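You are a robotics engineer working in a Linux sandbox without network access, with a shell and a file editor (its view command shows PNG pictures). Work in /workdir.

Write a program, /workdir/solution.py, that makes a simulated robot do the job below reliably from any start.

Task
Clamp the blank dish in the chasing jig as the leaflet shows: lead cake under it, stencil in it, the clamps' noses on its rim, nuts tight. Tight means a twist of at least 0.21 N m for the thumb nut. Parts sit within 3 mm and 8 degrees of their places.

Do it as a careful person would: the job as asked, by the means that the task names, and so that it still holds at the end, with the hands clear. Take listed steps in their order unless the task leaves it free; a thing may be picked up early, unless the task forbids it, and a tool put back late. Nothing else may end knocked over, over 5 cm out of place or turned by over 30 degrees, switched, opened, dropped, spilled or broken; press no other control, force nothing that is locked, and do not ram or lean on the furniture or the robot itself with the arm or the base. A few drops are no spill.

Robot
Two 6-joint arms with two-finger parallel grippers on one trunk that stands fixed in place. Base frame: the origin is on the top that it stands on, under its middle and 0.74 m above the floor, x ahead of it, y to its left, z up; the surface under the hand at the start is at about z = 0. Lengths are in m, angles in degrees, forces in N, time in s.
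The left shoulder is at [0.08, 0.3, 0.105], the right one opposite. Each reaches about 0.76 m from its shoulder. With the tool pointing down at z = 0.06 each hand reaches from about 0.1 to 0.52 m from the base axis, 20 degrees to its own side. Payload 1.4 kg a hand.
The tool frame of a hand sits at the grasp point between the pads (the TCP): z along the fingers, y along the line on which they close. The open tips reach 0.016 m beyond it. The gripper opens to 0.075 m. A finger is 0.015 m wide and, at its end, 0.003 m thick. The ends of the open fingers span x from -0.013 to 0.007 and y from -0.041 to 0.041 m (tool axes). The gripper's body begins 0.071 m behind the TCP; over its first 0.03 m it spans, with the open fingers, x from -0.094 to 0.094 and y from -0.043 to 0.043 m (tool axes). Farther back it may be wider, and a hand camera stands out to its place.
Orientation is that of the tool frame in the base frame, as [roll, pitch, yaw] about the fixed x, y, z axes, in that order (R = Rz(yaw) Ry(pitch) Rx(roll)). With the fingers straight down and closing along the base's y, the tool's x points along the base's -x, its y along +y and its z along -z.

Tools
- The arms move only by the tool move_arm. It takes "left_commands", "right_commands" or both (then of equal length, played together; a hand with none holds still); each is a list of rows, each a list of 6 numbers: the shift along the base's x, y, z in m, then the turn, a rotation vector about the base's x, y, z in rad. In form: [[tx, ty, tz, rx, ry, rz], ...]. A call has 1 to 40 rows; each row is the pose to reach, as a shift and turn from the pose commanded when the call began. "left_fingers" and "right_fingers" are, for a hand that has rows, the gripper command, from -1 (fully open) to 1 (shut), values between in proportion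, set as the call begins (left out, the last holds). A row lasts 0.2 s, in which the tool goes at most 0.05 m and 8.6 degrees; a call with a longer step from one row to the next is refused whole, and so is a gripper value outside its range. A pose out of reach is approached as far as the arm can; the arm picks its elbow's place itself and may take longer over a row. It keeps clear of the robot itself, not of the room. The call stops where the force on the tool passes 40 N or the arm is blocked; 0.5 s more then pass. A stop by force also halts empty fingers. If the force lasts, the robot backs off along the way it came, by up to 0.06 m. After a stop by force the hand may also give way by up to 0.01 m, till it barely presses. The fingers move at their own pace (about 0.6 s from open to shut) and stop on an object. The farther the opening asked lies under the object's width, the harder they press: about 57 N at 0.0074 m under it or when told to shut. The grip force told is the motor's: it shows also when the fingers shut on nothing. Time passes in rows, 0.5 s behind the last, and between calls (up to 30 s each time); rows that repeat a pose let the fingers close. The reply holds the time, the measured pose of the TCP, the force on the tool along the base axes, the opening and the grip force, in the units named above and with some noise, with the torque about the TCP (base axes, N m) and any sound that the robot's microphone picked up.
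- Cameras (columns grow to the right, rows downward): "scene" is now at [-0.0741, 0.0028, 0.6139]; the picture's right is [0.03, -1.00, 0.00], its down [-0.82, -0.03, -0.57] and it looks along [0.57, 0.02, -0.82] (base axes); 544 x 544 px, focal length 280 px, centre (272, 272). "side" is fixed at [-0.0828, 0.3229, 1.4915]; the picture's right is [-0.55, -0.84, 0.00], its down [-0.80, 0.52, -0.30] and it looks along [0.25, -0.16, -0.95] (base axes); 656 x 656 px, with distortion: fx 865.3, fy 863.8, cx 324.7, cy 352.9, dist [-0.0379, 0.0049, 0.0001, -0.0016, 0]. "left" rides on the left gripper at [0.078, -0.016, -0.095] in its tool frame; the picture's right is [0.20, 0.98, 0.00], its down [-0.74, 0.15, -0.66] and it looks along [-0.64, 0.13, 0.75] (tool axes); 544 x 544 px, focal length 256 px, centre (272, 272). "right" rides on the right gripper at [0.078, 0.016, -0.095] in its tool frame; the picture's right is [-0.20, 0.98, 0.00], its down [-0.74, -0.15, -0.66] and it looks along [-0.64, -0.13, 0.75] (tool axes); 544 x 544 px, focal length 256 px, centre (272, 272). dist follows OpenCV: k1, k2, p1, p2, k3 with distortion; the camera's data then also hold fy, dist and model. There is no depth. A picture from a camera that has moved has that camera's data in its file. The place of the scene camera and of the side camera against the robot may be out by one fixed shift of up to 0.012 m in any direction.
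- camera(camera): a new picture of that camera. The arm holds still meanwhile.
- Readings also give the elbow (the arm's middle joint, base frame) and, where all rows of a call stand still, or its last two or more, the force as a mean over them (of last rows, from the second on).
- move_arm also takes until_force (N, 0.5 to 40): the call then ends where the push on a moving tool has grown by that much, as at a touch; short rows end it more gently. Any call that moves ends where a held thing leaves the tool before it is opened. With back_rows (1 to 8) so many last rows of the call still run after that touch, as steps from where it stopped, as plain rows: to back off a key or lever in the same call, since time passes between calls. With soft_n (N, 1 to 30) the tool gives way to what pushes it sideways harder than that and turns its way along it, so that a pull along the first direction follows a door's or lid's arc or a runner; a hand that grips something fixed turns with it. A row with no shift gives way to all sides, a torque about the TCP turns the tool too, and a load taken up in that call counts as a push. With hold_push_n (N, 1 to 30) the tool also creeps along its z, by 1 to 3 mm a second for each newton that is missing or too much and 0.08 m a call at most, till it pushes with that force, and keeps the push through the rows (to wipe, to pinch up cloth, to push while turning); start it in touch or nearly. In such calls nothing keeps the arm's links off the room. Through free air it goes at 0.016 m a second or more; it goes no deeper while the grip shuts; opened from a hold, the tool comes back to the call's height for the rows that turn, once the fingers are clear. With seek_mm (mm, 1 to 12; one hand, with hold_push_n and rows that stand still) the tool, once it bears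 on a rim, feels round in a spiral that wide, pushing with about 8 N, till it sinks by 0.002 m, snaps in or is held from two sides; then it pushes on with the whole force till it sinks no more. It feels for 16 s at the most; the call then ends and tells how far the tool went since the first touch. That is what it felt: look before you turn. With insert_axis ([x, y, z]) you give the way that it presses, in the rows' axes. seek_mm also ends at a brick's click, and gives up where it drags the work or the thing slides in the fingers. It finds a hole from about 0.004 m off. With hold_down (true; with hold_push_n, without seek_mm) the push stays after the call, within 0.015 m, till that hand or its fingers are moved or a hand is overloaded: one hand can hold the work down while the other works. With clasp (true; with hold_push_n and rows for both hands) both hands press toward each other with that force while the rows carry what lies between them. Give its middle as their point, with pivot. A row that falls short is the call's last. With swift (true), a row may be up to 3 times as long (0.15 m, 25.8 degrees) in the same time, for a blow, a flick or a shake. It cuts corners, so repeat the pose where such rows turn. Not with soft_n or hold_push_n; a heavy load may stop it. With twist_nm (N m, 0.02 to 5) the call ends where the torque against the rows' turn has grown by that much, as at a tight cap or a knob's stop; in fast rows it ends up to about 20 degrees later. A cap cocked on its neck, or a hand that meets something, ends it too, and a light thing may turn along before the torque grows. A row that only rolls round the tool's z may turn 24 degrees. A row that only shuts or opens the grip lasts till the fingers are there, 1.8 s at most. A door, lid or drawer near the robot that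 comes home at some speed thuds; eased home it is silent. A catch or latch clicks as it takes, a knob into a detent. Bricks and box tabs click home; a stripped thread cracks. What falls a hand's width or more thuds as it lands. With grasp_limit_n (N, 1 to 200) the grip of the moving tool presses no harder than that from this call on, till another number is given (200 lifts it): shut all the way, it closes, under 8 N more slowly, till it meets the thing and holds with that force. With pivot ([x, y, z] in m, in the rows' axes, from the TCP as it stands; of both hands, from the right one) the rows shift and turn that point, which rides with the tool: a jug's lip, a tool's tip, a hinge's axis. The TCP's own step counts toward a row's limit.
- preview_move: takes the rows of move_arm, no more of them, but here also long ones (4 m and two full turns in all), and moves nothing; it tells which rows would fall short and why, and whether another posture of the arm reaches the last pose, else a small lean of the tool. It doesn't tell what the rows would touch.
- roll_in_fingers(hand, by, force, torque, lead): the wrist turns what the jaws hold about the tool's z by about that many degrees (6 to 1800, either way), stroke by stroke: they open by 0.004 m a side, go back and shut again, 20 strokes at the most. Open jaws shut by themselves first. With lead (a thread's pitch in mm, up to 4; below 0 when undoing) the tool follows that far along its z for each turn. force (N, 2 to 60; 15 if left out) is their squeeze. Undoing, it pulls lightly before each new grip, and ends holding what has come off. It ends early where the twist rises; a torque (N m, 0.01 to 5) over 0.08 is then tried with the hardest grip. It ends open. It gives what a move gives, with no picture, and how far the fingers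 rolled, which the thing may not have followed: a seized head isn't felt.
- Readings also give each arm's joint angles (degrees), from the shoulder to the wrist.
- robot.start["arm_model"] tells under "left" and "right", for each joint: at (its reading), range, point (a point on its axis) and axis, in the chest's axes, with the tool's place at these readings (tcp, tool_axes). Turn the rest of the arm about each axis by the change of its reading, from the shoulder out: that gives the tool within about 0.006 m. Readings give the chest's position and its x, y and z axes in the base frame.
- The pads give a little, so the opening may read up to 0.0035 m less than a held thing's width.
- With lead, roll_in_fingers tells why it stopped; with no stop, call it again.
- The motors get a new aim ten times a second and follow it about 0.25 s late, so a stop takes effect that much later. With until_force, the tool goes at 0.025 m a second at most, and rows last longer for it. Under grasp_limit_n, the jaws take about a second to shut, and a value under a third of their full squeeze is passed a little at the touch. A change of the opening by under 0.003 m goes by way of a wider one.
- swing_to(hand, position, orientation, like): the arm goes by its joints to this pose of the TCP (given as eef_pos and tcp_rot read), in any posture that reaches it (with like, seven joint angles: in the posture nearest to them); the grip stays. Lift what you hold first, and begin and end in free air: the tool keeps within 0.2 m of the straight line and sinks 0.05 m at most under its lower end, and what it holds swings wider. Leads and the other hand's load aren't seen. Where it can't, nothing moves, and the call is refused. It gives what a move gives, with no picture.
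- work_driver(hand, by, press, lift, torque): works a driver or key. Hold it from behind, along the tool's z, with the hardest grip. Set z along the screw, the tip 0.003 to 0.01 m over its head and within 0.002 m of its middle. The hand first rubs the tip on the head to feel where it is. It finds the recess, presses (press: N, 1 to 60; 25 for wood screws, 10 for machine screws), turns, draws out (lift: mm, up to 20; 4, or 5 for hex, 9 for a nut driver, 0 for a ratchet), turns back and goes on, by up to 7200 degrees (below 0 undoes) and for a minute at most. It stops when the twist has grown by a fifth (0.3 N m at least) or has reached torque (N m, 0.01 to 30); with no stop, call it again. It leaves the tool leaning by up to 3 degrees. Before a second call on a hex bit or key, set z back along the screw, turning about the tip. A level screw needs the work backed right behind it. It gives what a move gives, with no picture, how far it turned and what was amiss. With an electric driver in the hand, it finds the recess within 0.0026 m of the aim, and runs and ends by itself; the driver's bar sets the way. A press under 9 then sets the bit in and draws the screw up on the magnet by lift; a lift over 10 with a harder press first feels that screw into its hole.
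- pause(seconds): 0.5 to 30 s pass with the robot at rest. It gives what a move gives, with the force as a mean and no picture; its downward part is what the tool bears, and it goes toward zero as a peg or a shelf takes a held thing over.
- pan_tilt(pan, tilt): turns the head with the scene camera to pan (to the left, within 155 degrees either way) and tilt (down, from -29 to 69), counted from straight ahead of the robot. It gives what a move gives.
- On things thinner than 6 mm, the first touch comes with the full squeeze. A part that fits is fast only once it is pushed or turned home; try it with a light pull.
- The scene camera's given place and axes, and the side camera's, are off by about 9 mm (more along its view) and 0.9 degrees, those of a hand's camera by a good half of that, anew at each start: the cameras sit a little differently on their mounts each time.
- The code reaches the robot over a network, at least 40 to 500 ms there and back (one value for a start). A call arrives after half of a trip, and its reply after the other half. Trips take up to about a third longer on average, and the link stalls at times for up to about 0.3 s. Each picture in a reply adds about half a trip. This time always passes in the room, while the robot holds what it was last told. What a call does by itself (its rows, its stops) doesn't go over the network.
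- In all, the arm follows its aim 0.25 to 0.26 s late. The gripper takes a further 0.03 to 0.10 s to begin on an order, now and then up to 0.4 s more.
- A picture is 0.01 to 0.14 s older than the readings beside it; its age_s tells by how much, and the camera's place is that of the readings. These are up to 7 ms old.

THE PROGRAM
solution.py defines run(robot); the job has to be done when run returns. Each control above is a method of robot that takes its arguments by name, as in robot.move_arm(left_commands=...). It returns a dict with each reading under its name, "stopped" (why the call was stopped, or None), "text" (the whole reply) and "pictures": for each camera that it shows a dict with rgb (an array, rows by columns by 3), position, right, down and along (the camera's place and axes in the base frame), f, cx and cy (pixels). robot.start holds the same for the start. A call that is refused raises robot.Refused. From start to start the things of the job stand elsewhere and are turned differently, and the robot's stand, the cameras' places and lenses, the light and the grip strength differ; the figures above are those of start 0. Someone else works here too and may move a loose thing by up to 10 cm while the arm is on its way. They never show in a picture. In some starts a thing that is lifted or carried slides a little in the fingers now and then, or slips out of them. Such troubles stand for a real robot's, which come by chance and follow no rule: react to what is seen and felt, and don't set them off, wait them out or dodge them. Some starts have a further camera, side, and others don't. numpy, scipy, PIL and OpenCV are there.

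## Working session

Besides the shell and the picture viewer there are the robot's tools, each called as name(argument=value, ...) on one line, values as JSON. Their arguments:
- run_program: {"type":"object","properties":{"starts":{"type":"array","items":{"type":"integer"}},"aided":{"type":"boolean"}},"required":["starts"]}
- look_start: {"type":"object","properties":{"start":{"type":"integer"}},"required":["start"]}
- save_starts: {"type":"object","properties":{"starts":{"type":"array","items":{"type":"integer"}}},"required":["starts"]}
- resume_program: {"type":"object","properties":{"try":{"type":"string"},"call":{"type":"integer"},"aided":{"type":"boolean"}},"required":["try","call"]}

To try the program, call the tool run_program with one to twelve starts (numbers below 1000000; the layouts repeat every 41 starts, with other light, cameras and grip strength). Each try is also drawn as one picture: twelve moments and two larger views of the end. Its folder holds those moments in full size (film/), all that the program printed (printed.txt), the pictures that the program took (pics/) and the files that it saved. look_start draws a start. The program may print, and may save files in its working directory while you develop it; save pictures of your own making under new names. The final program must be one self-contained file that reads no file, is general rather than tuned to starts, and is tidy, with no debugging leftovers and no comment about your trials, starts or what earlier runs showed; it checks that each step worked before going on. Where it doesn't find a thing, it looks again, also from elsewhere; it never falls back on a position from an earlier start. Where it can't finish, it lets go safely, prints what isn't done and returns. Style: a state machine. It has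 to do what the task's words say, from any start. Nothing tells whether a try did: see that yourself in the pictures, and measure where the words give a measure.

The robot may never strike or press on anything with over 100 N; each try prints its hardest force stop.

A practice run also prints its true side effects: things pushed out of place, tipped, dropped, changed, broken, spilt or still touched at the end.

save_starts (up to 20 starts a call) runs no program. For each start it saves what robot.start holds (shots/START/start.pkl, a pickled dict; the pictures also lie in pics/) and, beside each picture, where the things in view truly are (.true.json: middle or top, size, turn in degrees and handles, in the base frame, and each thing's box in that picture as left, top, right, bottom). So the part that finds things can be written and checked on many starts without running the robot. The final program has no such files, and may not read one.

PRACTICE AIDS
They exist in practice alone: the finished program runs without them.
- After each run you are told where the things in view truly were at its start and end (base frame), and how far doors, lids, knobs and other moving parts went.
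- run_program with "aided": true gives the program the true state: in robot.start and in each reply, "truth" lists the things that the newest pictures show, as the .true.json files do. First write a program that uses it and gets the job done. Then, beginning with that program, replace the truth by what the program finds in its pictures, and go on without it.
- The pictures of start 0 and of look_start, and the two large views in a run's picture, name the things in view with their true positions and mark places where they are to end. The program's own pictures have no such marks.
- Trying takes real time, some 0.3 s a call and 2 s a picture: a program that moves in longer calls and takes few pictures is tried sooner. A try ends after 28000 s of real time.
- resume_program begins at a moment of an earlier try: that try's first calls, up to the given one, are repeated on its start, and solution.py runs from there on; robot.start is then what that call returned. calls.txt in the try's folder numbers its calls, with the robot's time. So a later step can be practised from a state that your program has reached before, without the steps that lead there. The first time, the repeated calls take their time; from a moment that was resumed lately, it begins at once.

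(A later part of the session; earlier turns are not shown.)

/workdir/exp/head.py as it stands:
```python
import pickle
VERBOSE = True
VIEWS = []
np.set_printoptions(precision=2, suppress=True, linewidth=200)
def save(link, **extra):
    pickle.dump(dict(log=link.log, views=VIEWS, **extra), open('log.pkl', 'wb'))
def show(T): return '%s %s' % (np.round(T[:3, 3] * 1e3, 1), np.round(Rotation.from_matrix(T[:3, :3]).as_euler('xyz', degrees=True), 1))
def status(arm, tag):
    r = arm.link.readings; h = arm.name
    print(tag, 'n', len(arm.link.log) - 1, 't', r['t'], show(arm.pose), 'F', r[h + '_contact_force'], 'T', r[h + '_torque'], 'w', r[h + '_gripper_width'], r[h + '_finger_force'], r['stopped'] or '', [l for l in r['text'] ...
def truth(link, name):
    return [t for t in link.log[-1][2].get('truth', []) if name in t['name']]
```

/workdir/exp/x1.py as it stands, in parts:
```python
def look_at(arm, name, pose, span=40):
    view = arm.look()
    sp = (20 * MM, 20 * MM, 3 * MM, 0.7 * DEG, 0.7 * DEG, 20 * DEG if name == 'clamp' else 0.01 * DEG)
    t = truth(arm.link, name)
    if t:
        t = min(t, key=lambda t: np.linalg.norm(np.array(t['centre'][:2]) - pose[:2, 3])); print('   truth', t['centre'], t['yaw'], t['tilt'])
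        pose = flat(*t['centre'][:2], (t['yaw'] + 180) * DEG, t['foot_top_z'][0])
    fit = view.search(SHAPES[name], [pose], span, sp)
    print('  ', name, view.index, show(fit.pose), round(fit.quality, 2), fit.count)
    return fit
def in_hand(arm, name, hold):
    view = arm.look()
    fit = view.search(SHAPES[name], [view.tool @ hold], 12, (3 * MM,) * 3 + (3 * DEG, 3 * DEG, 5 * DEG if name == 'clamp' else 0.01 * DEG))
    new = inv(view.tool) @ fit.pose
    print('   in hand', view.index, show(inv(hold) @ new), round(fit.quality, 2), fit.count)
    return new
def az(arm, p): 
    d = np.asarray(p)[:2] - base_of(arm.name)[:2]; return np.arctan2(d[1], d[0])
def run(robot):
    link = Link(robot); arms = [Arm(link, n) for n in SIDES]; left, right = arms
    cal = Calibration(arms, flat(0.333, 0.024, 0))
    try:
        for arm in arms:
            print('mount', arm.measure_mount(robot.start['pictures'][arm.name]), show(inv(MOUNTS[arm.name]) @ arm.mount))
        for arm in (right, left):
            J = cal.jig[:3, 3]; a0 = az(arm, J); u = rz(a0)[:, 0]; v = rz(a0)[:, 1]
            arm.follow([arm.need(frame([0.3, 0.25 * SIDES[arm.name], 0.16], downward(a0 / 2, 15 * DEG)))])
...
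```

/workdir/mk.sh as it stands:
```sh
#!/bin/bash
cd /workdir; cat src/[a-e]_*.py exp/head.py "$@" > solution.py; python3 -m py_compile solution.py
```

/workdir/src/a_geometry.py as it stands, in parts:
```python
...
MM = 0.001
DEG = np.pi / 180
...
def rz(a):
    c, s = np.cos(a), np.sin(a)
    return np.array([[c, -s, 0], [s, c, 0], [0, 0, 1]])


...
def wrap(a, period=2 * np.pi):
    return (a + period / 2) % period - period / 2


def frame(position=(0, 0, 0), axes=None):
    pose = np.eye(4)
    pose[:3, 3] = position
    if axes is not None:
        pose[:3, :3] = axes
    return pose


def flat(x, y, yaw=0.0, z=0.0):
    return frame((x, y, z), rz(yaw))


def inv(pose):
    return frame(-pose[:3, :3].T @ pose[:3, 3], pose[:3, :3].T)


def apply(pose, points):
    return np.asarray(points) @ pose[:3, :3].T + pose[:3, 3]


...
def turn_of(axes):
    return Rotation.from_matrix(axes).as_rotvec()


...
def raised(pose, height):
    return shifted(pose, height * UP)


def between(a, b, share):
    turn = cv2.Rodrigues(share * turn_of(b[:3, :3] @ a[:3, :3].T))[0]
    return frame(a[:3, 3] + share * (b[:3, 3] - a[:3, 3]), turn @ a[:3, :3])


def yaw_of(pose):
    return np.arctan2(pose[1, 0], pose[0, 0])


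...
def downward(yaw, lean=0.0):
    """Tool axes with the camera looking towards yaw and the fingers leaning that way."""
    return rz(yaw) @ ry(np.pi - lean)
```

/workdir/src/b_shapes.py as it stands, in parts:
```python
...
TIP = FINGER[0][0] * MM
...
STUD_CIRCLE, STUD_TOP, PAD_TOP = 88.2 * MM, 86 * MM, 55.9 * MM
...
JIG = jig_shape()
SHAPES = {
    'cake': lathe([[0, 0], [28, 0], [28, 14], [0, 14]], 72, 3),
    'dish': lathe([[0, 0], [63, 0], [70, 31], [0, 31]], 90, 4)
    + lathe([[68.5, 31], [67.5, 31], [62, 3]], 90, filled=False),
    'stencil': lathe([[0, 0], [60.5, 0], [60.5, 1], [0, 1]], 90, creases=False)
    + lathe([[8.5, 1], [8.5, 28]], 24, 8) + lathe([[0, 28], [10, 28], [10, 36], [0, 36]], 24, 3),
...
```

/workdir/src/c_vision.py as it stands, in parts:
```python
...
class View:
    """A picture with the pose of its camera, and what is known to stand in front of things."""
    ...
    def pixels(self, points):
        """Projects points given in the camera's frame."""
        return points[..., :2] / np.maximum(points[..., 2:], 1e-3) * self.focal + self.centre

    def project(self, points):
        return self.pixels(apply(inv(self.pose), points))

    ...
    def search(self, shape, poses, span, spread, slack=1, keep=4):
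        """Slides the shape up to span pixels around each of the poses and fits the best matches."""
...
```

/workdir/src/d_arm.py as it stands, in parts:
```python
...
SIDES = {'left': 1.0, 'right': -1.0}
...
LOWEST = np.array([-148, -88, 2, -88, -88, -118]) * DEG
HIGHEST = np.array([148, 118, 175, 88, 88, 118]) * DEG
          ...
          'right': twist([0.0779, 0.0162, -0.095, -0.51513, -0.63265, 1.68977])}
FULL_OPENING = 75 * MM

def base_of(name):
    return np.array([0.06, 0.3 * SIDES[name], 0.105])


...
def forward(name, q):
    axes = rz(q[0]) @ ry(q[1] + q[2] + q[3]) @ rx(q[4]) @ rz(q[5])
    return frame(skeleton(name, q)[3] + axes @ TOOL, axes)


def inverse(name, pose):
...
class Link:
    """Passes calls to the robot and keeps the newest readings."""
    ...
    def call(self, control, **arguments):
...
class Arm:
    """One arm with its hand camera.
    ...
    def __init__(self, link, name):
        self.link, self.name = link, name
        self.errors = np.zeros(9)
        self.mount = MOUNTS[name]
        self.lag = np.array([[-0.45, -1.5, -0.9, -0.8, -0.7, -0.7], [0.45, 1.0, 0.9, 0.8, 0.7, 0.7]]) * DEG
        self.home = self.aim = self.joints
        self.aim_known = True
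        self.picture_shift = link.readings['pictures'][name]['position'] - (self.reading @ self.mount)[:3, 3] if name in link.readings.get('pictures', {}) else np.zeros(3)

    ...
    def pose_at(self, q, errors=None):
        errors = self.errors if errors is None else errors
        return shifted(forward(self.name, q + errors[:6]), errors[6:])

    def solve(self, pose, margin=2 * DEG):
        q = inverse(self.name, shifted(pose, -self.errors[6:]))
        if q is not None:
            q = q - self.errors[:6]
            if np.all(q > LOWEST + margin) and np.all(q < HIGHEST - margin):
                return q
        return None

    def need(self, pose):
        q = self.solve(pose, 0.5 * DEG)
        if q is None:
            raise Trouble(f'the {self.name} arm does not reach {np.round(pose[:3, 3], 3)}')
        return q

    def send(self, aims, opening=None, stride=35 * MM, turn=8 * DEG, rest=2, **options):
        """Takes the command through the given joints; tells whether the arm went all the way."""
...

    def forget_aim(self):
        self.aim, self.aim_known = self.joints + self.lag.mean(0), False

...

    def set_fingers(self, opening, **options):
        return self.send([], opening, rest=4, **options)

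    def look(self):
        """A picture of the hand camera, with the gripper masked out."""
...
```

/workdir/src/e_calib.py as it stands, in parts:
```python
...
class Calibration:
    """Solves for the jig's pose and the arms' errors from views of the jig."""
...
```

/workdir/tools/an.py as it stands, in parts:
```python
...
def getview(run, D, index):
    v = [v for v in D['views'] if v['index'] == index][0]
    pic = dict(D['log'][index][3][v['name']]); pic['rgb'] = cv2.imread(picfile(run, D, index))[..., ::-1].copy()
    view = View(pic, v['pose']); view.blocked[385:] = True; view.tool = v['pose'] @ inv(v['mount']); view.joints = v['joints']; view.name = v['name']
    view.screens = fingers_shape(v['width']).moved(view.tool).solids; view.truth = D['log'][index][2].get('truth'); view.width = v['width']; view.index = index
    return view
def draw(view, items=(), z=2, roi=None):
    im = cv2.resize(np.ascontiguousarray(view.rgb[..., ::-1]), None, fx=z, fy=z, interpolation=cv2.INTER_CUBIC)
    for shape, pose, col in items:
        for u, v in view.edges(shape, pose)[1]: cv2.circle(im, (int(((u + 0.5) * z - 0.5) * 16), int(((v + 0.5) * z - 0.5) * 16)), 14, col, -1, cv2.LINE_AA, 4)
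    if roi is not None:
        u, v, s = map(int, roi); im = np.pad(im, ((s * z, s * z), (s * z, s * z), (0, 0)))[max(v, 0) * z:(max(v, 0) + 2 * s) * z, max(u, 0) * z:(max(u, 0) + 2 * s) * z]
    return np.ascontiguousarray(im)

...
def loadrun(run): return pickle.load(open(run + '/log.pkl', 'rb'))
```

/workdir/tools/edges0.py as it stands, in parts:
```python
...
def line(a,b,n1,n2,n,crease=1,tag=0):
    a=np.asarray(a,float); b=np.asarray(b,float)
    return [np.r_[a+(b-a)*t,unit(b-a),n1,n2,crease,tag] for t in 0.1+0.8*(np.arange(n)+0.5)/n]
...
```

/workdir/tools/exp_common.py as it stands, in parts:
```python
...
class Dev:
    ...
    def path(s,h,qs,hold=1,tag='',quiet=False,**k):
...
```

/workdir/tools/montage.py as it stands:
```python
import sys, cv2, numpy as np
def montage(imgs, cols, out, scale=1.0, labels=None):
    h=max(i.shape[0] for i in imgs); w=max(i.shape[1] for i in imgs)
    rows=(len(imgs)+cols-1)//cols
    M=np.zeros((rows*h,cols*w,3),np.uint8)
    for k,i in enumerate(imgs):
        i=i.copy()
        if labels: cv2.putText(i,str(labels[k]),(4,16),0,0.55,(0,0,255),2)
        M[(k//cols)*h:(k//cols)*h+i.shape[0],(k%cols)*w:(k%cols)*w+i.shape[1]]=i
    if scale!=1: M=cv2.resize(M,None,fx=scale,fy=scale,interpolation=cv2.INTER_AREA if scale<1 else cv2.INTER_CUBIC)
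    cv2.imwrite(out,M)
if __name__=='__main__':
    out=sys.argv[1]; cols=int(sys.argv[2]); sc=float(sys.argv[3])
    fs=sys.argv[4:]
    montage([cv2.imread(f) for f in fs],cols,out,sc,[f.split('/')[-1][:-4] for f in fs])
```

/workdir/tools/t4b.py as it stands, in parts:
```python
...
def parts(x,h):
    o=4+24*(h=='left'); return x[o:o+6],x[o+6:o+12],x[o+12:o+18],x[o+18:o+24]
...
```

View /workdir/v/a.png

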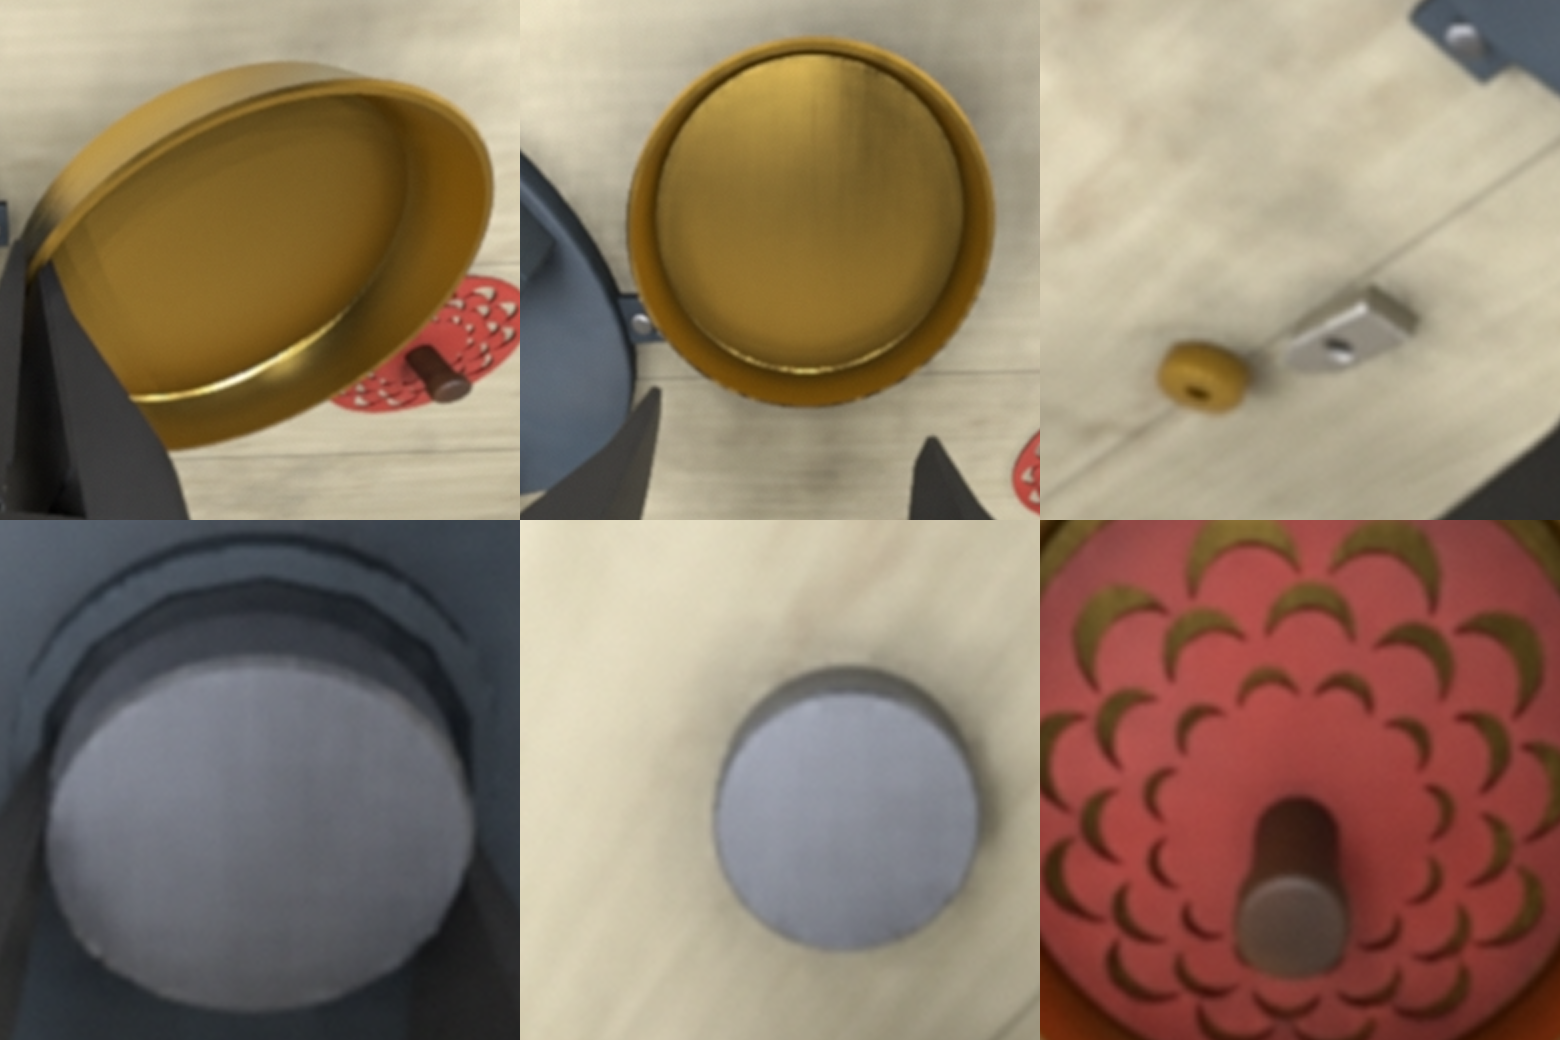

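```bash
cd /workdir; python3 - <<'E'
s=open('src/d_arm.py').read()
a=s.index('    def forget_aim(self):'); b=s.index('    def set_fingers(')
new='''    def sag(self, q):
        """How far the command has to lead the joints for the hand to stay there without friction."""
        if self.load is None:
            return self.bias
        weight, centre = self.load
        heights = [apply(self.pose_at(q + step), centre)[2] for step in 1e-5 * np.eye(7, 6)]
        return self.bias + weight * (np.array(heights[:6]) - heights[6]) / 1e-5 / STIFFNESS

    def forget_aim(self):
        self.aim, self.aim_known = self.joints + self.sag(self.joints), False

    def recover_aim(self):
        """In free air, sets the command to a known pose again after a stop has changed it."""
        if not self.aim_known:
            aim = np.clip(self.joints + self.sag(self.joints), LOWEST + DEG, HIGHEST - DEG)
            pose = forward(self.name, aim)
            self.link.call('swing_to', hand=self.name, position=pose[:3, 3].tolist(),
                           orientation=Rotation.from_matrix(pose[:3, :3]).as_euler('xyz', degrees=True).tolist(),
                           like=list(self.link.readings[self.name + '_joint angles']))
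            self.aim, self.aim_known = aim, True

    def follow(self, goals, free=True, least=0.15 * DEG, extra=0.0, **options):
        """Takes the joints through the goals, each led by its friction in the way it turns."""
        here = start = self.joints
        sense, aims = np.zeros(6), []
        for goal in goals:
            moving = np.abs(goal - here) > least
            way = np.sign(goal - here) * moving
            if np.any(way != sense):
                aims.append(here + self.sag(here) + way * self.band)
            start, here, sense = here, np.where(moving, goal, here), way
            aims.append(here + self.sag(here) + sense * (self.band + extra))
        done = self.send(aims, **options)
        if done and free:
            reached = self.joints
            surplus = self.aim - reached - self.sag(reached) - sense * self.band
            surplus = np.clip(surplus, -0.6 * DEG, 0.6 * DEG) * ((reached - start) * sense > 0.1 * DEG)
            self.bias = self.bias + 0.45 * surplus
            self.band = np.clip(self.band + 0.25 * sense * surplus, 0.4 * FRICTION, 2.2 * FRICTION)
        return done

    def glide(self, pose, stride=15 * MM, **options):
        """Goes to the pose in a straight line."""
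        start = self.pose
        count = int(np.linalg.norm(pose[:3, 3] - start[:3, 3]) / (20 * MM)) + 1
        goals = [self.need(between(start, pose, k / count)) for k in range(1, count + 1)]
        return self.follow(goals, stride=stride, **options)

    def settle(self, pose, point=(0, 0, 0), within=0.6 * MM, rounds=14):
        """Brings a point that rides with the tool exactly over its place, at last by the wrist alone."""
        goal, place, extra = self.need(pose), apply(pose, point), np.zeros(6)
        for attempt in range(rounds):
            here = self.joints
            miss = place - apply(self.pose, point)
            turn = turn_of(pose[:3, :3] @ self.pose[:3, :3].T)
            step = np.where(np.abs(goal - here) > np.array([0.35, 0.5, 0.4, 9, 9, 9]) * DEG, goal - here, 0)
            if abs(miss[2]) > 2.5 * MM:
                step[1:3] = (goal - here)[1:3]
            print('      settle', attempt, np.round(miss * 1e3, 1), np.round(turn / DEG, 1), np.round((goal - here) / DEG, 2)) if VERBOSE > 1 else None  #DEV
            if attempt > rounds // 2:
                step[:] = 0
            if not step.any() and np.linalg.norm(miss[:2]) < within and abs(turn[2]) < 1.0 * DEG:
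                break
            step[3:] = self.wrist_step(here + step, pose, point)
            step *= np.abs(step) > np.array([0.1, 0.1, 0.1, 0.07, 0.1, 0.5]) * DEG
            self.follow([here + step], least=1e-6, extra=extra, stride=5 * MM, rest=1)
            extra = (extra + 0.15 * DEG) * (step != 0) * (np.abs(self.joints - here) < 0.07 * DEG)
        print('    settled', attempt, np.round((place - apply(self.pose, point)) * 1e3, 1), np.round(turn / DEG, 1)) if VERBOSE else None  #DEV
        return np.linalg.norm((place - apply(self.pose, point))[:2]) < 2 * within

    def wrist_step(self, q, pose, point):
        """The turn of the wrist's joints that brings the point over its place and keeps the heading."""
        def miss(joints):
            now = self.pose_at(joints)
            return np.r_[(apply(pose, point) - apply(now, point))[:2], 0.03 * turn_of(pose[:3, :3] @ now[:3, :3].T)]

        rates = np.array([miss(q) - miss(q + step) for step in 1e-5 * np.eye(6)[3:]]).T / 1e-5
        return np.linalg.lstsq(rates, miss(q), rcond=None)[0]

'''
s=s[:a]+new+s[b:]
s=s.replace("""        self.lag = np.array([[-0.45, -1.5, -0.9, -0.8, -0.7, -0.7], [0.45, 1.0, 0.9, 0.8, 0.7, 0.7]]) * DEG
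""","""        self.band, self.bias, self.load = FRICTION.copy(), np.zeros(6), None
""")
s=s.replace("FULL_OPENING = 75 * MM","STIFFNESS = np.array([80.0, 80.0, 80.0, 10.0, 10.0, 10.0])\nFRICTION = np.array([0.4, 1.0, 0.85, 0.75, 0.65, 0.6]) * DEG\nFULL_OPENING = 75 * MM")
open('src/d_arm.py','w').write(s)
x=open('exp/x1.py').read()
open('exp/head.py','a').write(x[:x.index('def run(robot)')]+'''
def restore(robot, run):
    D = pickle.load(open('/workdir/runs/%s/log.pkl' % run, 'rb'))
    link = Link(robot); arms = [Arm(link, n) for n in SIDES]; cal = Calibration(arms, flat(*D['place']))
    for a, e, m, sh in zip(arms, D['errors'], D['mounts'], D['shifts']):
        a.errors, a.mount, a.picture_shift = e, m, sh
    return link, arms, cal, D
def save_all(link, arms, cal, **k):
    save(link, errors=[a.errors for a in arms], mounts=[a.mount for a in arms], place=cal.place, aims=[a.aim for a in arms], shifts=[a.picture_shift for a in arms], **k)
def see_jig(arm, J, view=None):
    view = view or arm.look()
    fit = view.search(JIG, [J], 8, (4 * MM,) * 3 + (0.7 * DEG,) * 3)
    print('   jig', view.index, show(fit.pose), round(fit.quality, 2), fit.count)
    return fit.pose, view
''')
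E
cat > exp/x2.py <<'E'
def pick(arm, name, xy, yaw, grip, opening):
    part = flat(*xy, yaw); a0 = az(arm, xy)
    if name == 'clamp':
        a0 = yaw + np.pi * (abs(wrap(yaw - a0)) > np.pi / 2)
    arm.follow([arm.need(frame([*xy, 0.10], downward(a0, 5 * DEG)))], opening=0.075)
    part = look_at(arm, name, part, 25).pose
    if name == 'clamp': a0 = a0 + wrap(yaw_of(part) - a0, np.pi)
    G = frame(part[:3, 3] + [0, 0, grip + TIP], downward(a0))
    arm.follow([arm.need(raised(G, 0.025))], opening=opening)
    view = arm.look(); fit = view.search(SHAPES[name], [part], 10, (3 * MM,) * 3 + (0.5 * DEG,) * 2 + (3 * DEG if name == 'clamp' else 1e-4,)); print('   near', view.index, show(fit.pose), fit.quality)
    part = fit.pose; G = frame(part[:3, 3] + [0, 0, grip + TIP], downward(a0))
    arm.settle(raised(G, 0.02), within=0.8 * MM)
    arm.glide(G, stride=6 * MM); status(arm, 'down'); print('   want', show(G))
    arm.set_fingers(0); status(arm, 'shut')
    hold = inv(arm.pose) @ part; arm.load = (0.7, hold[:3, 3])
    arm.glide(raised(arm.pose, 0.10), free=False); status(arm, 'lift')
    return in_hand(arm, name, hold)
def dip(arm, depth, tag, hold):
    q = arm.joints; r = np.linalg.norm(arm.pose[:2, 3] - base_of(arm.name)[:2]) - 0.02
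    arm.follow([q + np.eye(6)[1] * depth / r], free=False, stride=3 * MM); status(arm, tag); print('      part', show(arm.pose @ hold))
def run(robot):
    link, arms, cal, D = restore(robot, '008_start0'); left, right = arms; arm = right
    for a, aim in zip(arms, D['aims']): a.aim = aim
    try:
        J = cal.jig
        for k, xy, yaw in ((2, (0.383, -0.239), 264), (1, (0.436, -0.465), 220)):
            hold = pick(arm, 'clamp', xy, yaw * DEG, 0.002, 0.04)
            local = flat(0, 0, k * 120 * DEG) @ flat(STUD_CIRCLE, 0, np.pi, STUD_TOP + 0.005)
            P = J @ local @ inv(hold); print('   place', show(P), arm.solve(P))
            if arm.solve(P) is None: print('unreachable'); return
            arm.follow([arm.need(raised(arm.pose, 0.015)), arm.need(raised(P, 0.02))], stride=25 * MM)
            arm.glide(P); arm.settle(P, hold[:3, 3], within=1.5 * MM)
            Jl, view = see_jig(arm, J); hold = in_hand(arm, 'clamp', hold)
            P = Jl @ local @ inv(hold)
            arm.settle(P, hold[:3, 3], within=0.5 * MM); print('   aim', show(Jl @ local), 'is', show(arm.pose @ hold)); arm.look()
            dip(arm, 0.008, 'dip', hold); dip(arm, 0.005, 'dip', hold); arm.look()
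            for z in (-0.022, -0.030, -0.038, -0.042):
                arm.glide(raised(P, z), free=False, stride=4 * MM); status(arm, 'z%.3f' % z); print('      part', show(arm.pose @ hold))
            arm.look()
            arm.follow([arm.joints], free=False); arm.load = None
            arm.set_fingers(0.034); status(arm, 'open')
            arm.glide(raised(arm.pose, 0.05)); arm.set_fingers(0.075)
            look_at(arm, 'clamp', J @ local, 10)
        for k, xy in ((2, (0.226, -0.182)),):
            hold = pick(arm, 'nut', xy, 0, 0.004, 0.046)
            local = flat(0, 0, k * 120 * DEG) @ flat(STUD_CIRCLE, 0, np.pi, STUD_TOP + 0.004)
            def tool_for(goal, heading):
                T = goal @ inv(hold); return goal @ flat(0, 0, wrap(heading - yaw_of(T) - np.pi)) @ inv(hold)
            heading = az(arm, (J @ local)[:3, 3]) + 95 * DEG
            P = tool_for(J @ local, heading); print('   place', show(P), arm.solve(P))
            arm.follow([arm.need(raised(P, 0.02))], stride=25 * MM)
            arm.glide(P); arm.settle(P, hold[:3, 3], within=1.5 * MM)
            Jl, view = see_jig(arm, J); hold = in_hand(arm, 'nut', hold)
            P = tool_for(Jl @ local, heading)
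            arm.settle(P, hold[:3, 3], within=0.5 * MM); print('   aim', show(Jl @ local), 'is', show(arm.pose @ hold)); arm.look()
            dip(arm, 0.006, 'dip', hold); dip(arm, 0.004, 'dip', hold); dip(arm, 0.006, 'dip', hold); arm.look(); print(truth(link, 'nut'))
            N = arm.pose @ hold
            for a in range(1, 7):
                arm.follow([arm.need(raised(frame(N[:3, 3], rz(-(a - 1 + s / 4) * 30 * DEG) @ N[:3, :3]), -0.004) @ inv(hold)) for s in range(1, 5)], free=False); status(arm, 'turn'); print('      part', show(arm.pose @ hold))
            arm.look(); print(truth(link, 'nut'))
            arm.follow([arm.joints], free=False); arm.load = None
            arm.set_fingers(0.044); status(arm, 'open'); arm.look(); print(truth(link, 'nut'))
    finally:
        save_all(link, arms, cal)
E
./mk.sh exp/x2.py; tail -2 runs/008_start0/calls.txt
```

```text
132 255.6 s camera
133 259.5 s move_arm
```

resume_program(try="008_start0", call=133, aided=true)

```text
start 0: the program ran to its end; ended at 279 s after 10 calls; force stops 0; side effects: strap clamp is still touched; picture: runs/009_start0/film.png
truly, at the start (base frame, m): lead cake middle [0.123, 0.148, 0.007], turned -20.0 degrees; blank dish middle [0.301, 0.239, 0.016], turned -6.0 degrees; scale stencil middle [0.441, 0.428, 0.018], turned 103.0 degrees; strap clamp middle [0.436, -0.465, 0.006], turned 40.0 degrees; strap clamp middle [0.478, -0.076, 0.006], turned -109.0 degrees; strap clamp middle [0.383, -0.237, 0.006], turned 84.0 degrees; thumb nut middle [0.226, -0.182, 0.008], turned -37.0 degrees; thumb nut middle [0.153, -0.165, 0.008], turned -178.0 degrees; thumb nut middle [0.367, -0.3, 0.008], turned 92.0 degrees; jig leaflet middle [0.642, -0.009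, 0.133], turned -89.0 degrees
truly, at the end (base frame, m): lead cake middle [0.336, 0.03, 0.023], turned 4.0 degrees; blank dish middle [0.337, 0.029, 0.041], turned -85.0 degrees; scale stencil middle [0.339, 0.028, 0.052], turned 40.0 degrees; strap clamp middle [0.436, -0.465, 0.006], turned 40.0 degrees; strap clamp middle [0.478, -0.076, 0.006], turned -109.0 degrees; strap clamp middle [0.379, -0.236, 0.103], turned 82.0 degrees; thumb nut middle [0.226, -0.182, 0.008], turned -37.0 degrees; thumb nut middle [0.153, -0.165, 0.008], turned -178.0 degrees; thumb nut middle [0.367, -0.3, 0.008], turned 92.0 degrees; jig leaflet middle [0.642, -0.009, 0.133], turned -89.0 degrees
   truth [0.383, -0.237, 0.006] 84.0 0
   clamp 2 [ 383.2 -236.5   -3.5] [  0.3   0.3 -96.1] 0.7 117
   near 4 [ 384.  -236.8   -3.6] [  0.5   0.4 -95.9] 0.6287503242492676
    settled 2 [ 0.3 -0.3 -1.2] [-0.6 -0.1  0.1]
down n 7 t 272.0 [ 382.1 -236.8   14.1] [-179.9   -0.   -96.3] F [-1.0, -1.7, 5.0] T [0.09, 0.13, 0.09] w 0.0401 0.1  
   want [ 384.  -236.8   12.8] [-180.     0.   -96.1]
shut n 8 t 273.8 [ 379.2 -237.4   13.9] [179.5  -0.3 -96.6] F [1.1, 0.2, 5.7] T [0.07, 0.12, 0.02] w 0.0195 57.3  
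lift n 9 t 277.9 [ 380.  -237.6  111.3] [178.9  -0.5 -96.6] F [1.7, -0.3, -3.6] T [0.02, -0.05, 0.02] w 0.0195 57.2  
   in hand 10 [-0.  -4.6  0.6] [-0.6 -0.7 -1.2] 0.78 73
   place [294.7 -47.  107.9] [179.6  -0.   61. ] None
unreachable
```

```bash
cd /workdir; python3 - <<'E'
import sys; sys.path.insert(0,'tools')
from an import *
run='runs/009_start0'; D=loadrun(run)
g=lambda i:getview(run,D,i)
ims=[]
for i,T in ((2,flat(.3832,-.2365,-96*DEG,-.0035)),(4,flat(.384,-.2368,-96*DEG,-.0036))):
    v=g(i); u=v.project(T[:3,3]+[0,0,.006]); ims.append(draw(v,z=5,roi=(*u,52)))
v=g(10); ims.append(draw(v,z=4,roi=(272,245,65)))
L=pickle.load(open('runs/006_start0/log.pkl','rb'))
import lib0
N=[(k['camera'],r['pictures'][k['camera']]) for n,k,r,_,_ in L if n=='camera:nut']; print(len(N))
P=[p for p in pickle.load(open('v/parts.pkl','rb')) if p['nm']=='nut']
for j in (2,len(N)-3,len(N)-1):
    v=View(N[j][1]); u=v.pixels(P[j]['T'][:3,3]); ims.append(draw(v,z=6,roi=(u[0],u[1]+5,43)))
montage(ims,3,'v/a.png',1)
E
```

```text
6
```

View /workdir/v/a.png

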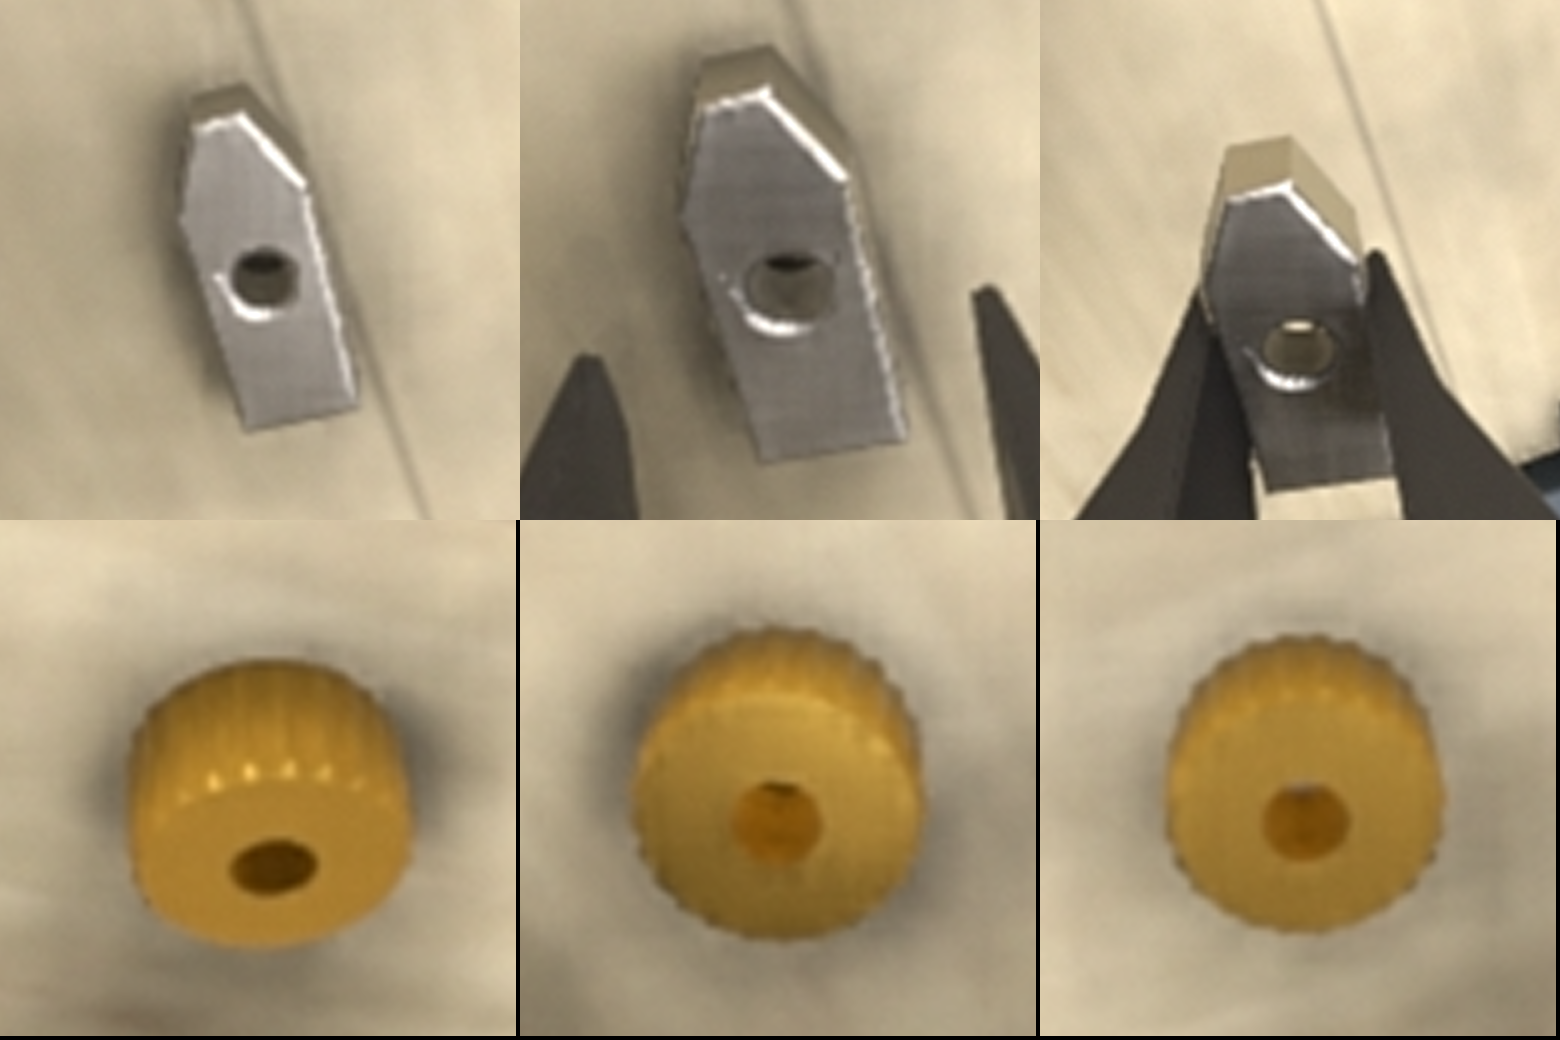

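```bash
cd /workdir; python3 - <<'E'
s=open('exp/head.py').read()
s=s.replace("sp = (20 * MM, 20 * MM, 3 * MM,","sp = (20 * MM, 20 * MM, 0.1 * MM,").replace("12, (3 * MM,) * 3 + (3 * DEG, 3 * DEG,","12, (3 * MM, 3 * MM, 0.2 * MM if name in ('nut','clamp') else 3 * MM) + (1 * DEG, 1 * DEG,")
open('exp/head.py','w').write(s)
s=open('exp/x2.py').read()
s=s.replace("""        a0 = yaw + np.pi * (abs(wrap(yaw - a0)) > np.pi / 2)""","""        a0 = yaw + flip""").replace("def pick(arm, name, xy, yaw, grip, opening):","def pick(arm, name, xy, yaw, grip, opening, flip=0):")
s=s.replace("(3 * MM,) * 3 + (0.5 * DEG,) * 2","(3 * MM, 3 * MM, 0.1 * MM) + (0.3 * DEG,) * 2")
s=s.replace("for k, xy, yaw in ((2, (0.383, -0.239), 264), (1, (0.436, -0.465), 220)):","for k, xy, yaw, flip in ((2, (0.383, -0.239), 264, 0), (1, (0.436, -0.465), 220, np.pi)):").replace("0.002, 0.04)","0.003, 0.04, flip)")
open('exp/x2.py','w').write(s)
E
python3 - <<'E'
import sys; sys.path.insert(0,'/workdir/tools')
from an import *
D=loadrun('/workdir/runs/008_start0'); J=flat(*D['place'])
for k in range(3):
  for fl in (0,np.pi):
    T=J@flat(0,0,k*120*DEG)@flat(STUD_CIRCLE,0,np.pi,0.11); q=inverse('right',frame(T[:3,3],downward(yaw_of(T)+fl))); print(k,fl,None if q is None else q/DEG)
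for xy,yaw in (((0.383,-0.239),264),((0.436,-0.465),220),((0.478,-0.076),71)):
  for fl in (0,np.pi):
    q=inverse('right',frame([*xy,0.02],downward(yaw*DEG+fl))); print(xy,fl,None if q is None else q/DEG)
E
```

```text
0 0 [  45.66   48.59   38.9    92.51   -0.   -134.77]
0 3.141592653589793 None
1 0 [ 55.19  42.99  48.84  88.18   0.   114.76]
1 3.141592653589793 None
2 0 [ 48.64  25.74  76.32  77.94  -0.   -11.79]
2 3.141592653589793 [ 45.21   6.42 101.22  72.36   0.   164.78]
(0.383, -0.239) 0 [  3.1   14.77 112.35  52.89   0.    99.1 ]
(0.383, -0.239) 3.141592653589793 [ 17.73  19.82 105.6   54.59  -0.   -66.27]
(0.436, -0.465) 0 [-29.45  29.95  90.74  59.31   0.   110.55]
(0.436, -0.465) 3.141592653589793 [-18.45  38.64  76.76  64.6   -0.   -58.45]
(0.478, -0.076) 0 [ 31.56  64.76  29.24  86.    -0.   -39.44]
(0.478, -0.076) 3.141592653589793 [ 24.32  41.35  72.2   66.45   0.   133.32]
```

```bash
cd /workdir; sed -i 's/((2, (0.383, -0.239), 264, 0), (1, (0.436, -0.465), 220, np.pi))/((2, (0.383, -0.239), 264, 0),)/' exp/x2.py; ./mk.sh exp/x2.py
```

```text
(no output)
```

resume_program(try="008_start0", call=133, aided=true)

```text
start 0: the program ran to its end; ended at 392 s after 71 calls; force stops 0; side effects: none; picture: runs/010_start0/film.png
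truly, at the start (base frame, m): lead cake middle [0.123, 0.148, 0.007], turned -20.0 degrees; blank dish middle [0.301, 0.239, 0.016], turned -6.0 degrees; scale stencil middle [0.441, 0.428, 0.018], turned 103.0 degrees; strap clamp middle [0.436, -0.465, 0.006], turned 40.0 degrees; strap clamp middle [0.478, -0.076, 0.006], turned -109.0 degrees; strap clamp middle [0.383, -0.237, 0.006], turned 84.0 degrees; thumb nut middle [0.226, -0.182, 0.008], turned -37.0 degrees; thumb nut middle [0.153, -0.165, 0.008], turned -178.0 degrees; thumb nut middle [0.367, -0.3, 0.008], turned 92.0 degrees; jig leaflet middle [0.642, -0.009, 0.133], turned -89.0 degrees
truly, at the end (base frame, m): blank dish middle [0.337, 0.029, 0.041], turned -85.0 degrees; scale stencil middle [0.339, 0.028, 0.052], turned 40.0 degrees; strap clamp middle [0.436, -0.465, 0.006], turned 40.0 degrees; strap clamp middle [0.478, -0.076, 0.006], turned -109.0 degrees; strap clamp middle [0.291, -0.047, 0.062], turned -120.0 degrees; thumb nut middle [0.291, -0.046, 0.083], turned -107.0 degrees; thumb nut middle [0.153, -0.165, 0.008], turned -178.0 degrees; thumb nut middle [0.367, -0.3, 0.008], turned 92.0 degrees; jig leaflet middle [0.642, -0.009, 0.133], turned -89.0 degrees
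1, -2.4, 0.6] T [-0.03, 0.04, 0.0] w 0.0252 56.2  
      part [291.4 -47.   78.3] [  -0.9   -2.3 -110.4]
[{'name': 'thumb nut', 'centre': [0.291, -0.047, 0.085], 'size': [0.028, 0.028, 0.015], 'yaw': 71.0, 'tilt': 2, 'foot_top_z': [0.077, 0.093]}, {'name': 'thumb nut', 'centre': [0.153, -0.165, 0.008], 'size': [0.028, 0.028, 0.015], 'yaw': -178.0, 'tilt': 0, 'foot_top_z': [0.0, 0.015]}, {'name': 'thumb nut', 'centre': [0.367, -0.3, 0.008], 'size': [0.028, 0.028, 0.015], 'yaw': 92.0, 'tilt': 0, 'foot_top_z': [0.0, 0.015]}]
turn n 62 t 373.1 [292.  -47.3  93.8] [177.6   0.7 -67.5] F [-6.8, -5.2, -2.4] T [-0.01, -0.03, 0.11] w 0.0255 57.0  
      part [291.1 -47.3  76. ] [  -0.7   -2.4 -139.8]
turn n 63 t 376.2 [292.2 -47.2  93.5] [178.    1.  -97.4] F [-6.9, -5.8, -2.5] T [-0.21, 0.07, 0.12] w 0.0254 56.7  
      part [291.6 -46.7  75.7] [  -0.9   -1.9 -169.7]
turn n 64 t 379.1 [292.4 -47.6  93.3] [ 178.3    1.2 -127.4] F [-4.9, -3.6, -2.6] T [-0.11, -0.18, 0.09] w 0.0252 57.4  
      part [292.2 -46.9  75.5] [ -1.   -1.6 160.2]
turn n 65 t 382.0 [292.5 -47.8  92.8] [ 178.5    1.1 -157.5] F [6.5, 8.0, 4.4] T [-0.32, -0.24, 0.14] w 0.0252 57.7  
      part [292.7 -47.1  75.1] [ -0.9  -1.4 130.1]
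turn n 66 t 384.7 [291.8 -48.2  92.6] [178.4   1.5 172. ] F [7.5, 8.8, 4.3] T [-0.67, 0.08, 0.13] w 0.0253 57.4  
      part [292.4 -47.7  74.8] [-1.2 -1.4 99.7]
turn n 67 t 387.4 [290.8 -48.   91.8] [178.    1.6 142.5] F [6.7, 5.1, 3.7] T [-0.36, 0.08, 0.11] w 0.0254 57.0  
      part [291.7 -47.9  74.1] [-1.4 -1.7 70.2]
[{'name': 'thumb nut', 'centre': [0.291, -0.046, 0.083], 'size': [0.028, 0.028, 0.015], 'yaw': -106.0, 'tilt': 0, 'foot_top_z': [0.075, 0.09]}, {'name': 'thumb nut', 'centre': [0.153, -0.165, 0.008], 'size': [0.028, 0.028, 0.015], 'yaw': -178.0, 'tilt': 0, 'foot_top_z': [0.0, 0.015]}, {'name': 'thumb nut', 'centre': [0.367, -0.3, 0.008], 'size': [0.028, 0.028, 0.015], 'yaw': 92.0, 'tilt': 0, 'foot_top_z': [0.0, 0.015]}]
open n 70 t 391.3 [290.6 -47.8  91.9] [178.1   1.7 142.3] F [0.2, 1.7, -0.2] T [-0.04, -0.02, -0.05] w 0.0444 0.0  
[{'name': 'thumb nut', 'centre': [0.291, -0.046, 0.083], 'size': [0.028, 0.028, 0.015], 'yaw': -107.0, 'tilt': 0, 'foot_top_z': [0.075, 0.09]}, {'name': 'thumb nut', 'centre': [0.153, -0.165, 0.008], 'size': [0.028, 0.028, 0.015], 'yaw': -178.0, 'tilt': 0, 'foot_top_z': [0.0, 0.015]}, {'name': 'thumb nut', 'centre': [0.367, -0.3, 0.008], 'size': [0.028, 0.028, 0.015], 'yaw': 92.0, 'tilt': 0, 'foot_top_z': [0.0, 0.015]}]
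```

```bash
cd /workdir; head -c 5200 runs/010_start0/printed.txt | cut -c1-170; python3 - <<'E'
import sys; sys.path.insert(0,'tools')
from an import *
run='runs/010_start0'; D=loadrun(run)
I=[v['index'] for v in D['views']]; print(I)
montage([draw(getview(run,D,i),z=2,roi=(272,230,130)) for i in [I[5],I[6],I[7],I[-4],I[-3],I[-1]]],3,'v/a.png',1)
E
```

```text
   truth [0.383, -0.237, 0.006] 84.0 0
   clamp 2 [ 380.9 -239.2   -0. ] [ -0.3   0.3 -95.5] 0.57 103
   near 4 [ 382.2 -236.3   -0. ] [ -0.4   0.3 -97.1] 0.6404373049736023
    settled 2 [ 0.4  0.3 -1.3] [-0.3 -0.1  0.3]
down n 7 t 273.7 [ 382.4 -236.6   15.9] [-180.    -0.2   84.3] F [-0.3, 0.0, 4.2] T [0.02, 0.12, -0.01] w 0.0401 0.1  
   want [ 382.2 -236.3   17.3] [180.    0.   84.5]
shut n 8 t 275.6 [ 382.2 -236.5   15.9] [-180.    -0.2   84.3] F [0.0, -0.4, 4.3] T [-0.02, 0.03, -0.05] w 0.0194 56.9  
lift n 9 t 279.7 [ 381.8 -237.   115. ] [-179.7   -0.3   84.1] F [-0.1, 0.8, -4.5] T [-0.01, -0.03, -0.02] w 0.0194 56.8  
   in hand 10 [-1.7  0.4 -0.1] [-0.5  0.8  1. ] 0.56 79
   place [295.2 -46.9 107.1] [ 179.2    0.9 -119.2] [ 0.81  0.48  1.29  1.4  -0.02 -0.23]
    settled 0 [ 0.  -1.   2.3] [-0.1 -0.1 -0. ]
   jig 13 [334.8  29.3  -0.2] [-0.   0.4  1. ] 0.7 412
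   in hand 14 [ 0.3  0.2 -0. ] [-0.4 -0.3  0.5] 0.65 77
    settled 8 [ 0.5  0.1 -2.3] [-0.   0.4  0. ]
   aim [292.7 -47.8  91.2] [ 0.3  0.2 61. ] is [292.2 -47.9  93.4] [-0.1 -0.  61. ]
dip n 24 t 305.5 [293.2 -47.8 103.1] [ 178.5   -0.8 -119.2] F [-4.0, -2.8, 0.5] T [0.03, -0.04, 0.02] w 0.0194 57.0  
      part [291.5 -48.9  87. ] [ 0.2  1.4 60.9]
dip n 25 t 307.4 [292.6 -48.5  98.9] [ 178.3   -1.8 -119.2] F [-4.9, -4.3, -0.8] T [0.0, 0.05, -0.02] w 0.0194 57.1  
      part [290.8 -49.8  82.9] [ 0.4  2.4 60.9]
z-0.022 n 27 t 310.5 [292.6 -48.1  81.7] [ 178.1   -0.8 -119. ] F [6.8, 7.6, 1.8] T [-0.12, 0.01, -0.04] w 0.0194 56.8  
      part [290.8 -49.1  65.6] [ 0.6  1.4 61.1]
z-0.030 n 28 t 312.6 [292.2 -47.9  76.2] [ 178.2   -0.5 -118.9] F [7.3, 8.1, 3.1] T [-0.07, 0.09, -0.03] w 0.0194 56.8  
      part [290.6 -48.9  60.2] [ 0.5  1.1 61.2]
z-0.038 n 29 t 314.5 [292.2 -48.   76.2] [ 178.4    0.1 -118.9] F [4.2, 5.1, 4.2] T [-0.08, 0.09, -0.01] w 0.0194 57.4  
      part [290.6 -48.8  60.1] [ 0.3  0.5 61.2]
z-0.042 n 30 t 316.8 [292.3 -48.5  75.2] [ 178.4    0.  -119. ] F [5.1, 7.5, 12.1] T [-0.19, 0.06, 0.04] w 0.0194 56.6  
      part [290.7 -49.4  59.1] [ 0.3  0.6 61.1]
open n 33 t 320.6 [291.8 -48.9  75.8] [ 178.4   -0.1 -118.9] F [-2.1, -3.1, -2.4] T [0.02, 0.01, -0.03] w 0.0346 0.0  
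   truth [0.291, -0.047, 0.062] -120.0 0
   clamp 36 [291.6 -48.   56. ] [-0.4  0.  61.5] 0.92 103
   truth [0.226, -0.182, 0.008] -37.0 0
   nut 38 [ 227.4 -185.1   -0. ] [ -0.2  -0.  143. ] 0.79 98
   near 40 [ 226.5 -184.3   -0. ] [ -0.2  -0.  143. ] 0.46472135186195374
    settled 1 [-0.4 -0.   0.4] [ 0.1 -0.1 -0.3]
down n 42 t 336.3 [ 227.  -183.7   18. ] [-180.     0.1 -144.5] F [0.2, -0.1, 3.7] T [-0.04, 0.08, 0.06] w 0.0465 0.1  
   want [ 226.5 -184.3   18.3] [-180.     0.  -144.6]
shut n 43 t 338.2 [ 226.5 -183.7   17.7] [ 179.9   -0.  -144.6] F [0.7, 0.1, 4.5] T [0.02, 0.04, 0.08] w 0.0255 56.9  
lift n 44 t 342.4 [ 227.  -185.2  118.4] [ 180.    -0.  -144.6] F [1.9, -0.4, -5.3] T [0.07, -0.05, 0.04] w 0.0255 56.9  
   in hand 45 [ 0.2 -0.7  0. ] [ 0.3 -0.1 -0. ] 0.6 70
   place [294.1 -48.3 107.7] [-180.     0.2  -37.9] [ 0.92  0.3   1.54  1.34 -0.01 -1.55]
    settled 2 [-0.1  0.6 -1. ] [-0.1 -0.   0.2]
   jig 50 [333.9  30.5  -0.2] [0.  0.6 0.9] 0.58 473
   in hand 51 [ 0.2  0.2 -0. ] [ 0.5 -0.3 -0. ] 0.57 70
    settled 5 [ 0.2  0.1 -1.9] [-0.1  0.4  0.1]
   aim [292.  -46.6  90.3] [ 0.6  0.3 60.9] is [291.8 -46.7  92.1] [  -0.2   -0.  -110.3]
dip n 58 t 366.4 [291.9 -46.8 103.4] [178.9   1.  -38. ] F [-1.1, -2.8, -0.1] T [-0.03, 0.02, 0.0] w 0.0252 57.1  
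      part [291.4 -46.9  85.7] [  -0.6   -1.1 -110.3]
dip n 59 t 368.3 [292.4 -46.6 101.6] [178.6   1.  -38.1] F [-0.5, -0.4, 1.4] T [-0.06, 0.04, 0.0] w 0.0252 56.7  
      part [291.8 -46.7  83.8] [  -0.7   -1.4 -110.4]
dip n 60 t 370.2 [292.2 -46.6  96. ] [177.6   0.9 -38.1] F [-1.1, -2.4, 0.6] T [-0.03, 0.04, 0.0] w 0.0252 56.2  
      part [291.4 -47.   78.3] [  -0.9   -2.3 -110.4]
[{'name': 'thumb nut', 'centre': [0.291, -0.047, 0.085], 'size': [0.028, 0.028, 0.015], 'yaw': 71.0, 'tilt': 2, 'foot_top_z': [0.077, 0.093]}, {'name': 'thumb nut', 'cent
turn n 62 t 373.1 [292.  -47.3  93.8] [177.6   0.7 -67.5] F [-6.8, -5.2, -2.4] T [-0.01, -0.03, 0.11] w 0.0255 57.0  
      part [291.1 -47.3  76. ] [  -0.7   -2.4 -139.8]
turn n 63 t 376.2 [292.2 -47.2  93.5] [178.    1.  -97.4] F [-6.9, -5.8, -2.5] T [-0.21, 0.07, 0.12] w 0.0254 56.7  
      part [291.6 -46.7  75.7] [  -0.9   -1.9 -169.7]
turn n 64 t 379.1 [292.4 -47.6  93.3] [ 178.3    1.2 -127.4] F [-4.9, -3.6, -2.6] T [-0.11, -0.18, 0.09] w 0.0252 57.4  
      part [292.2 -46.9  75.5] [ -1.   -1.6 160.2]
turn n 65 t 382.0 [292.5 -47.8  92.8] [ 178.5    1.1 -157.5] F [6.5, 8.0, 4.4] T [-0.32, -0.24, 0.14] w 0.0252 57.7  
      part [292.7 -47.1  75.1] [ -0.9  -1.4 130.1]
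turn n 66 t 384.7 [291.8 -48.2  92.6] [178.4   1.5 172. ] F [7.5, 8.8, 4.3] T [-0.67, 0.08, 0.13] w 0.0253 57.4  
      part [292.4 -47.7  74.8] [-1.2 -1.4 99.7]
turn n 67 t 387.4 [290.8 -48.   91.8] [178.    1.
[2, 4, 10, 13, 14, 23, 26, 31, 36, 38, 40, 45, 50, 51, 57, 61, 68, 71]
```

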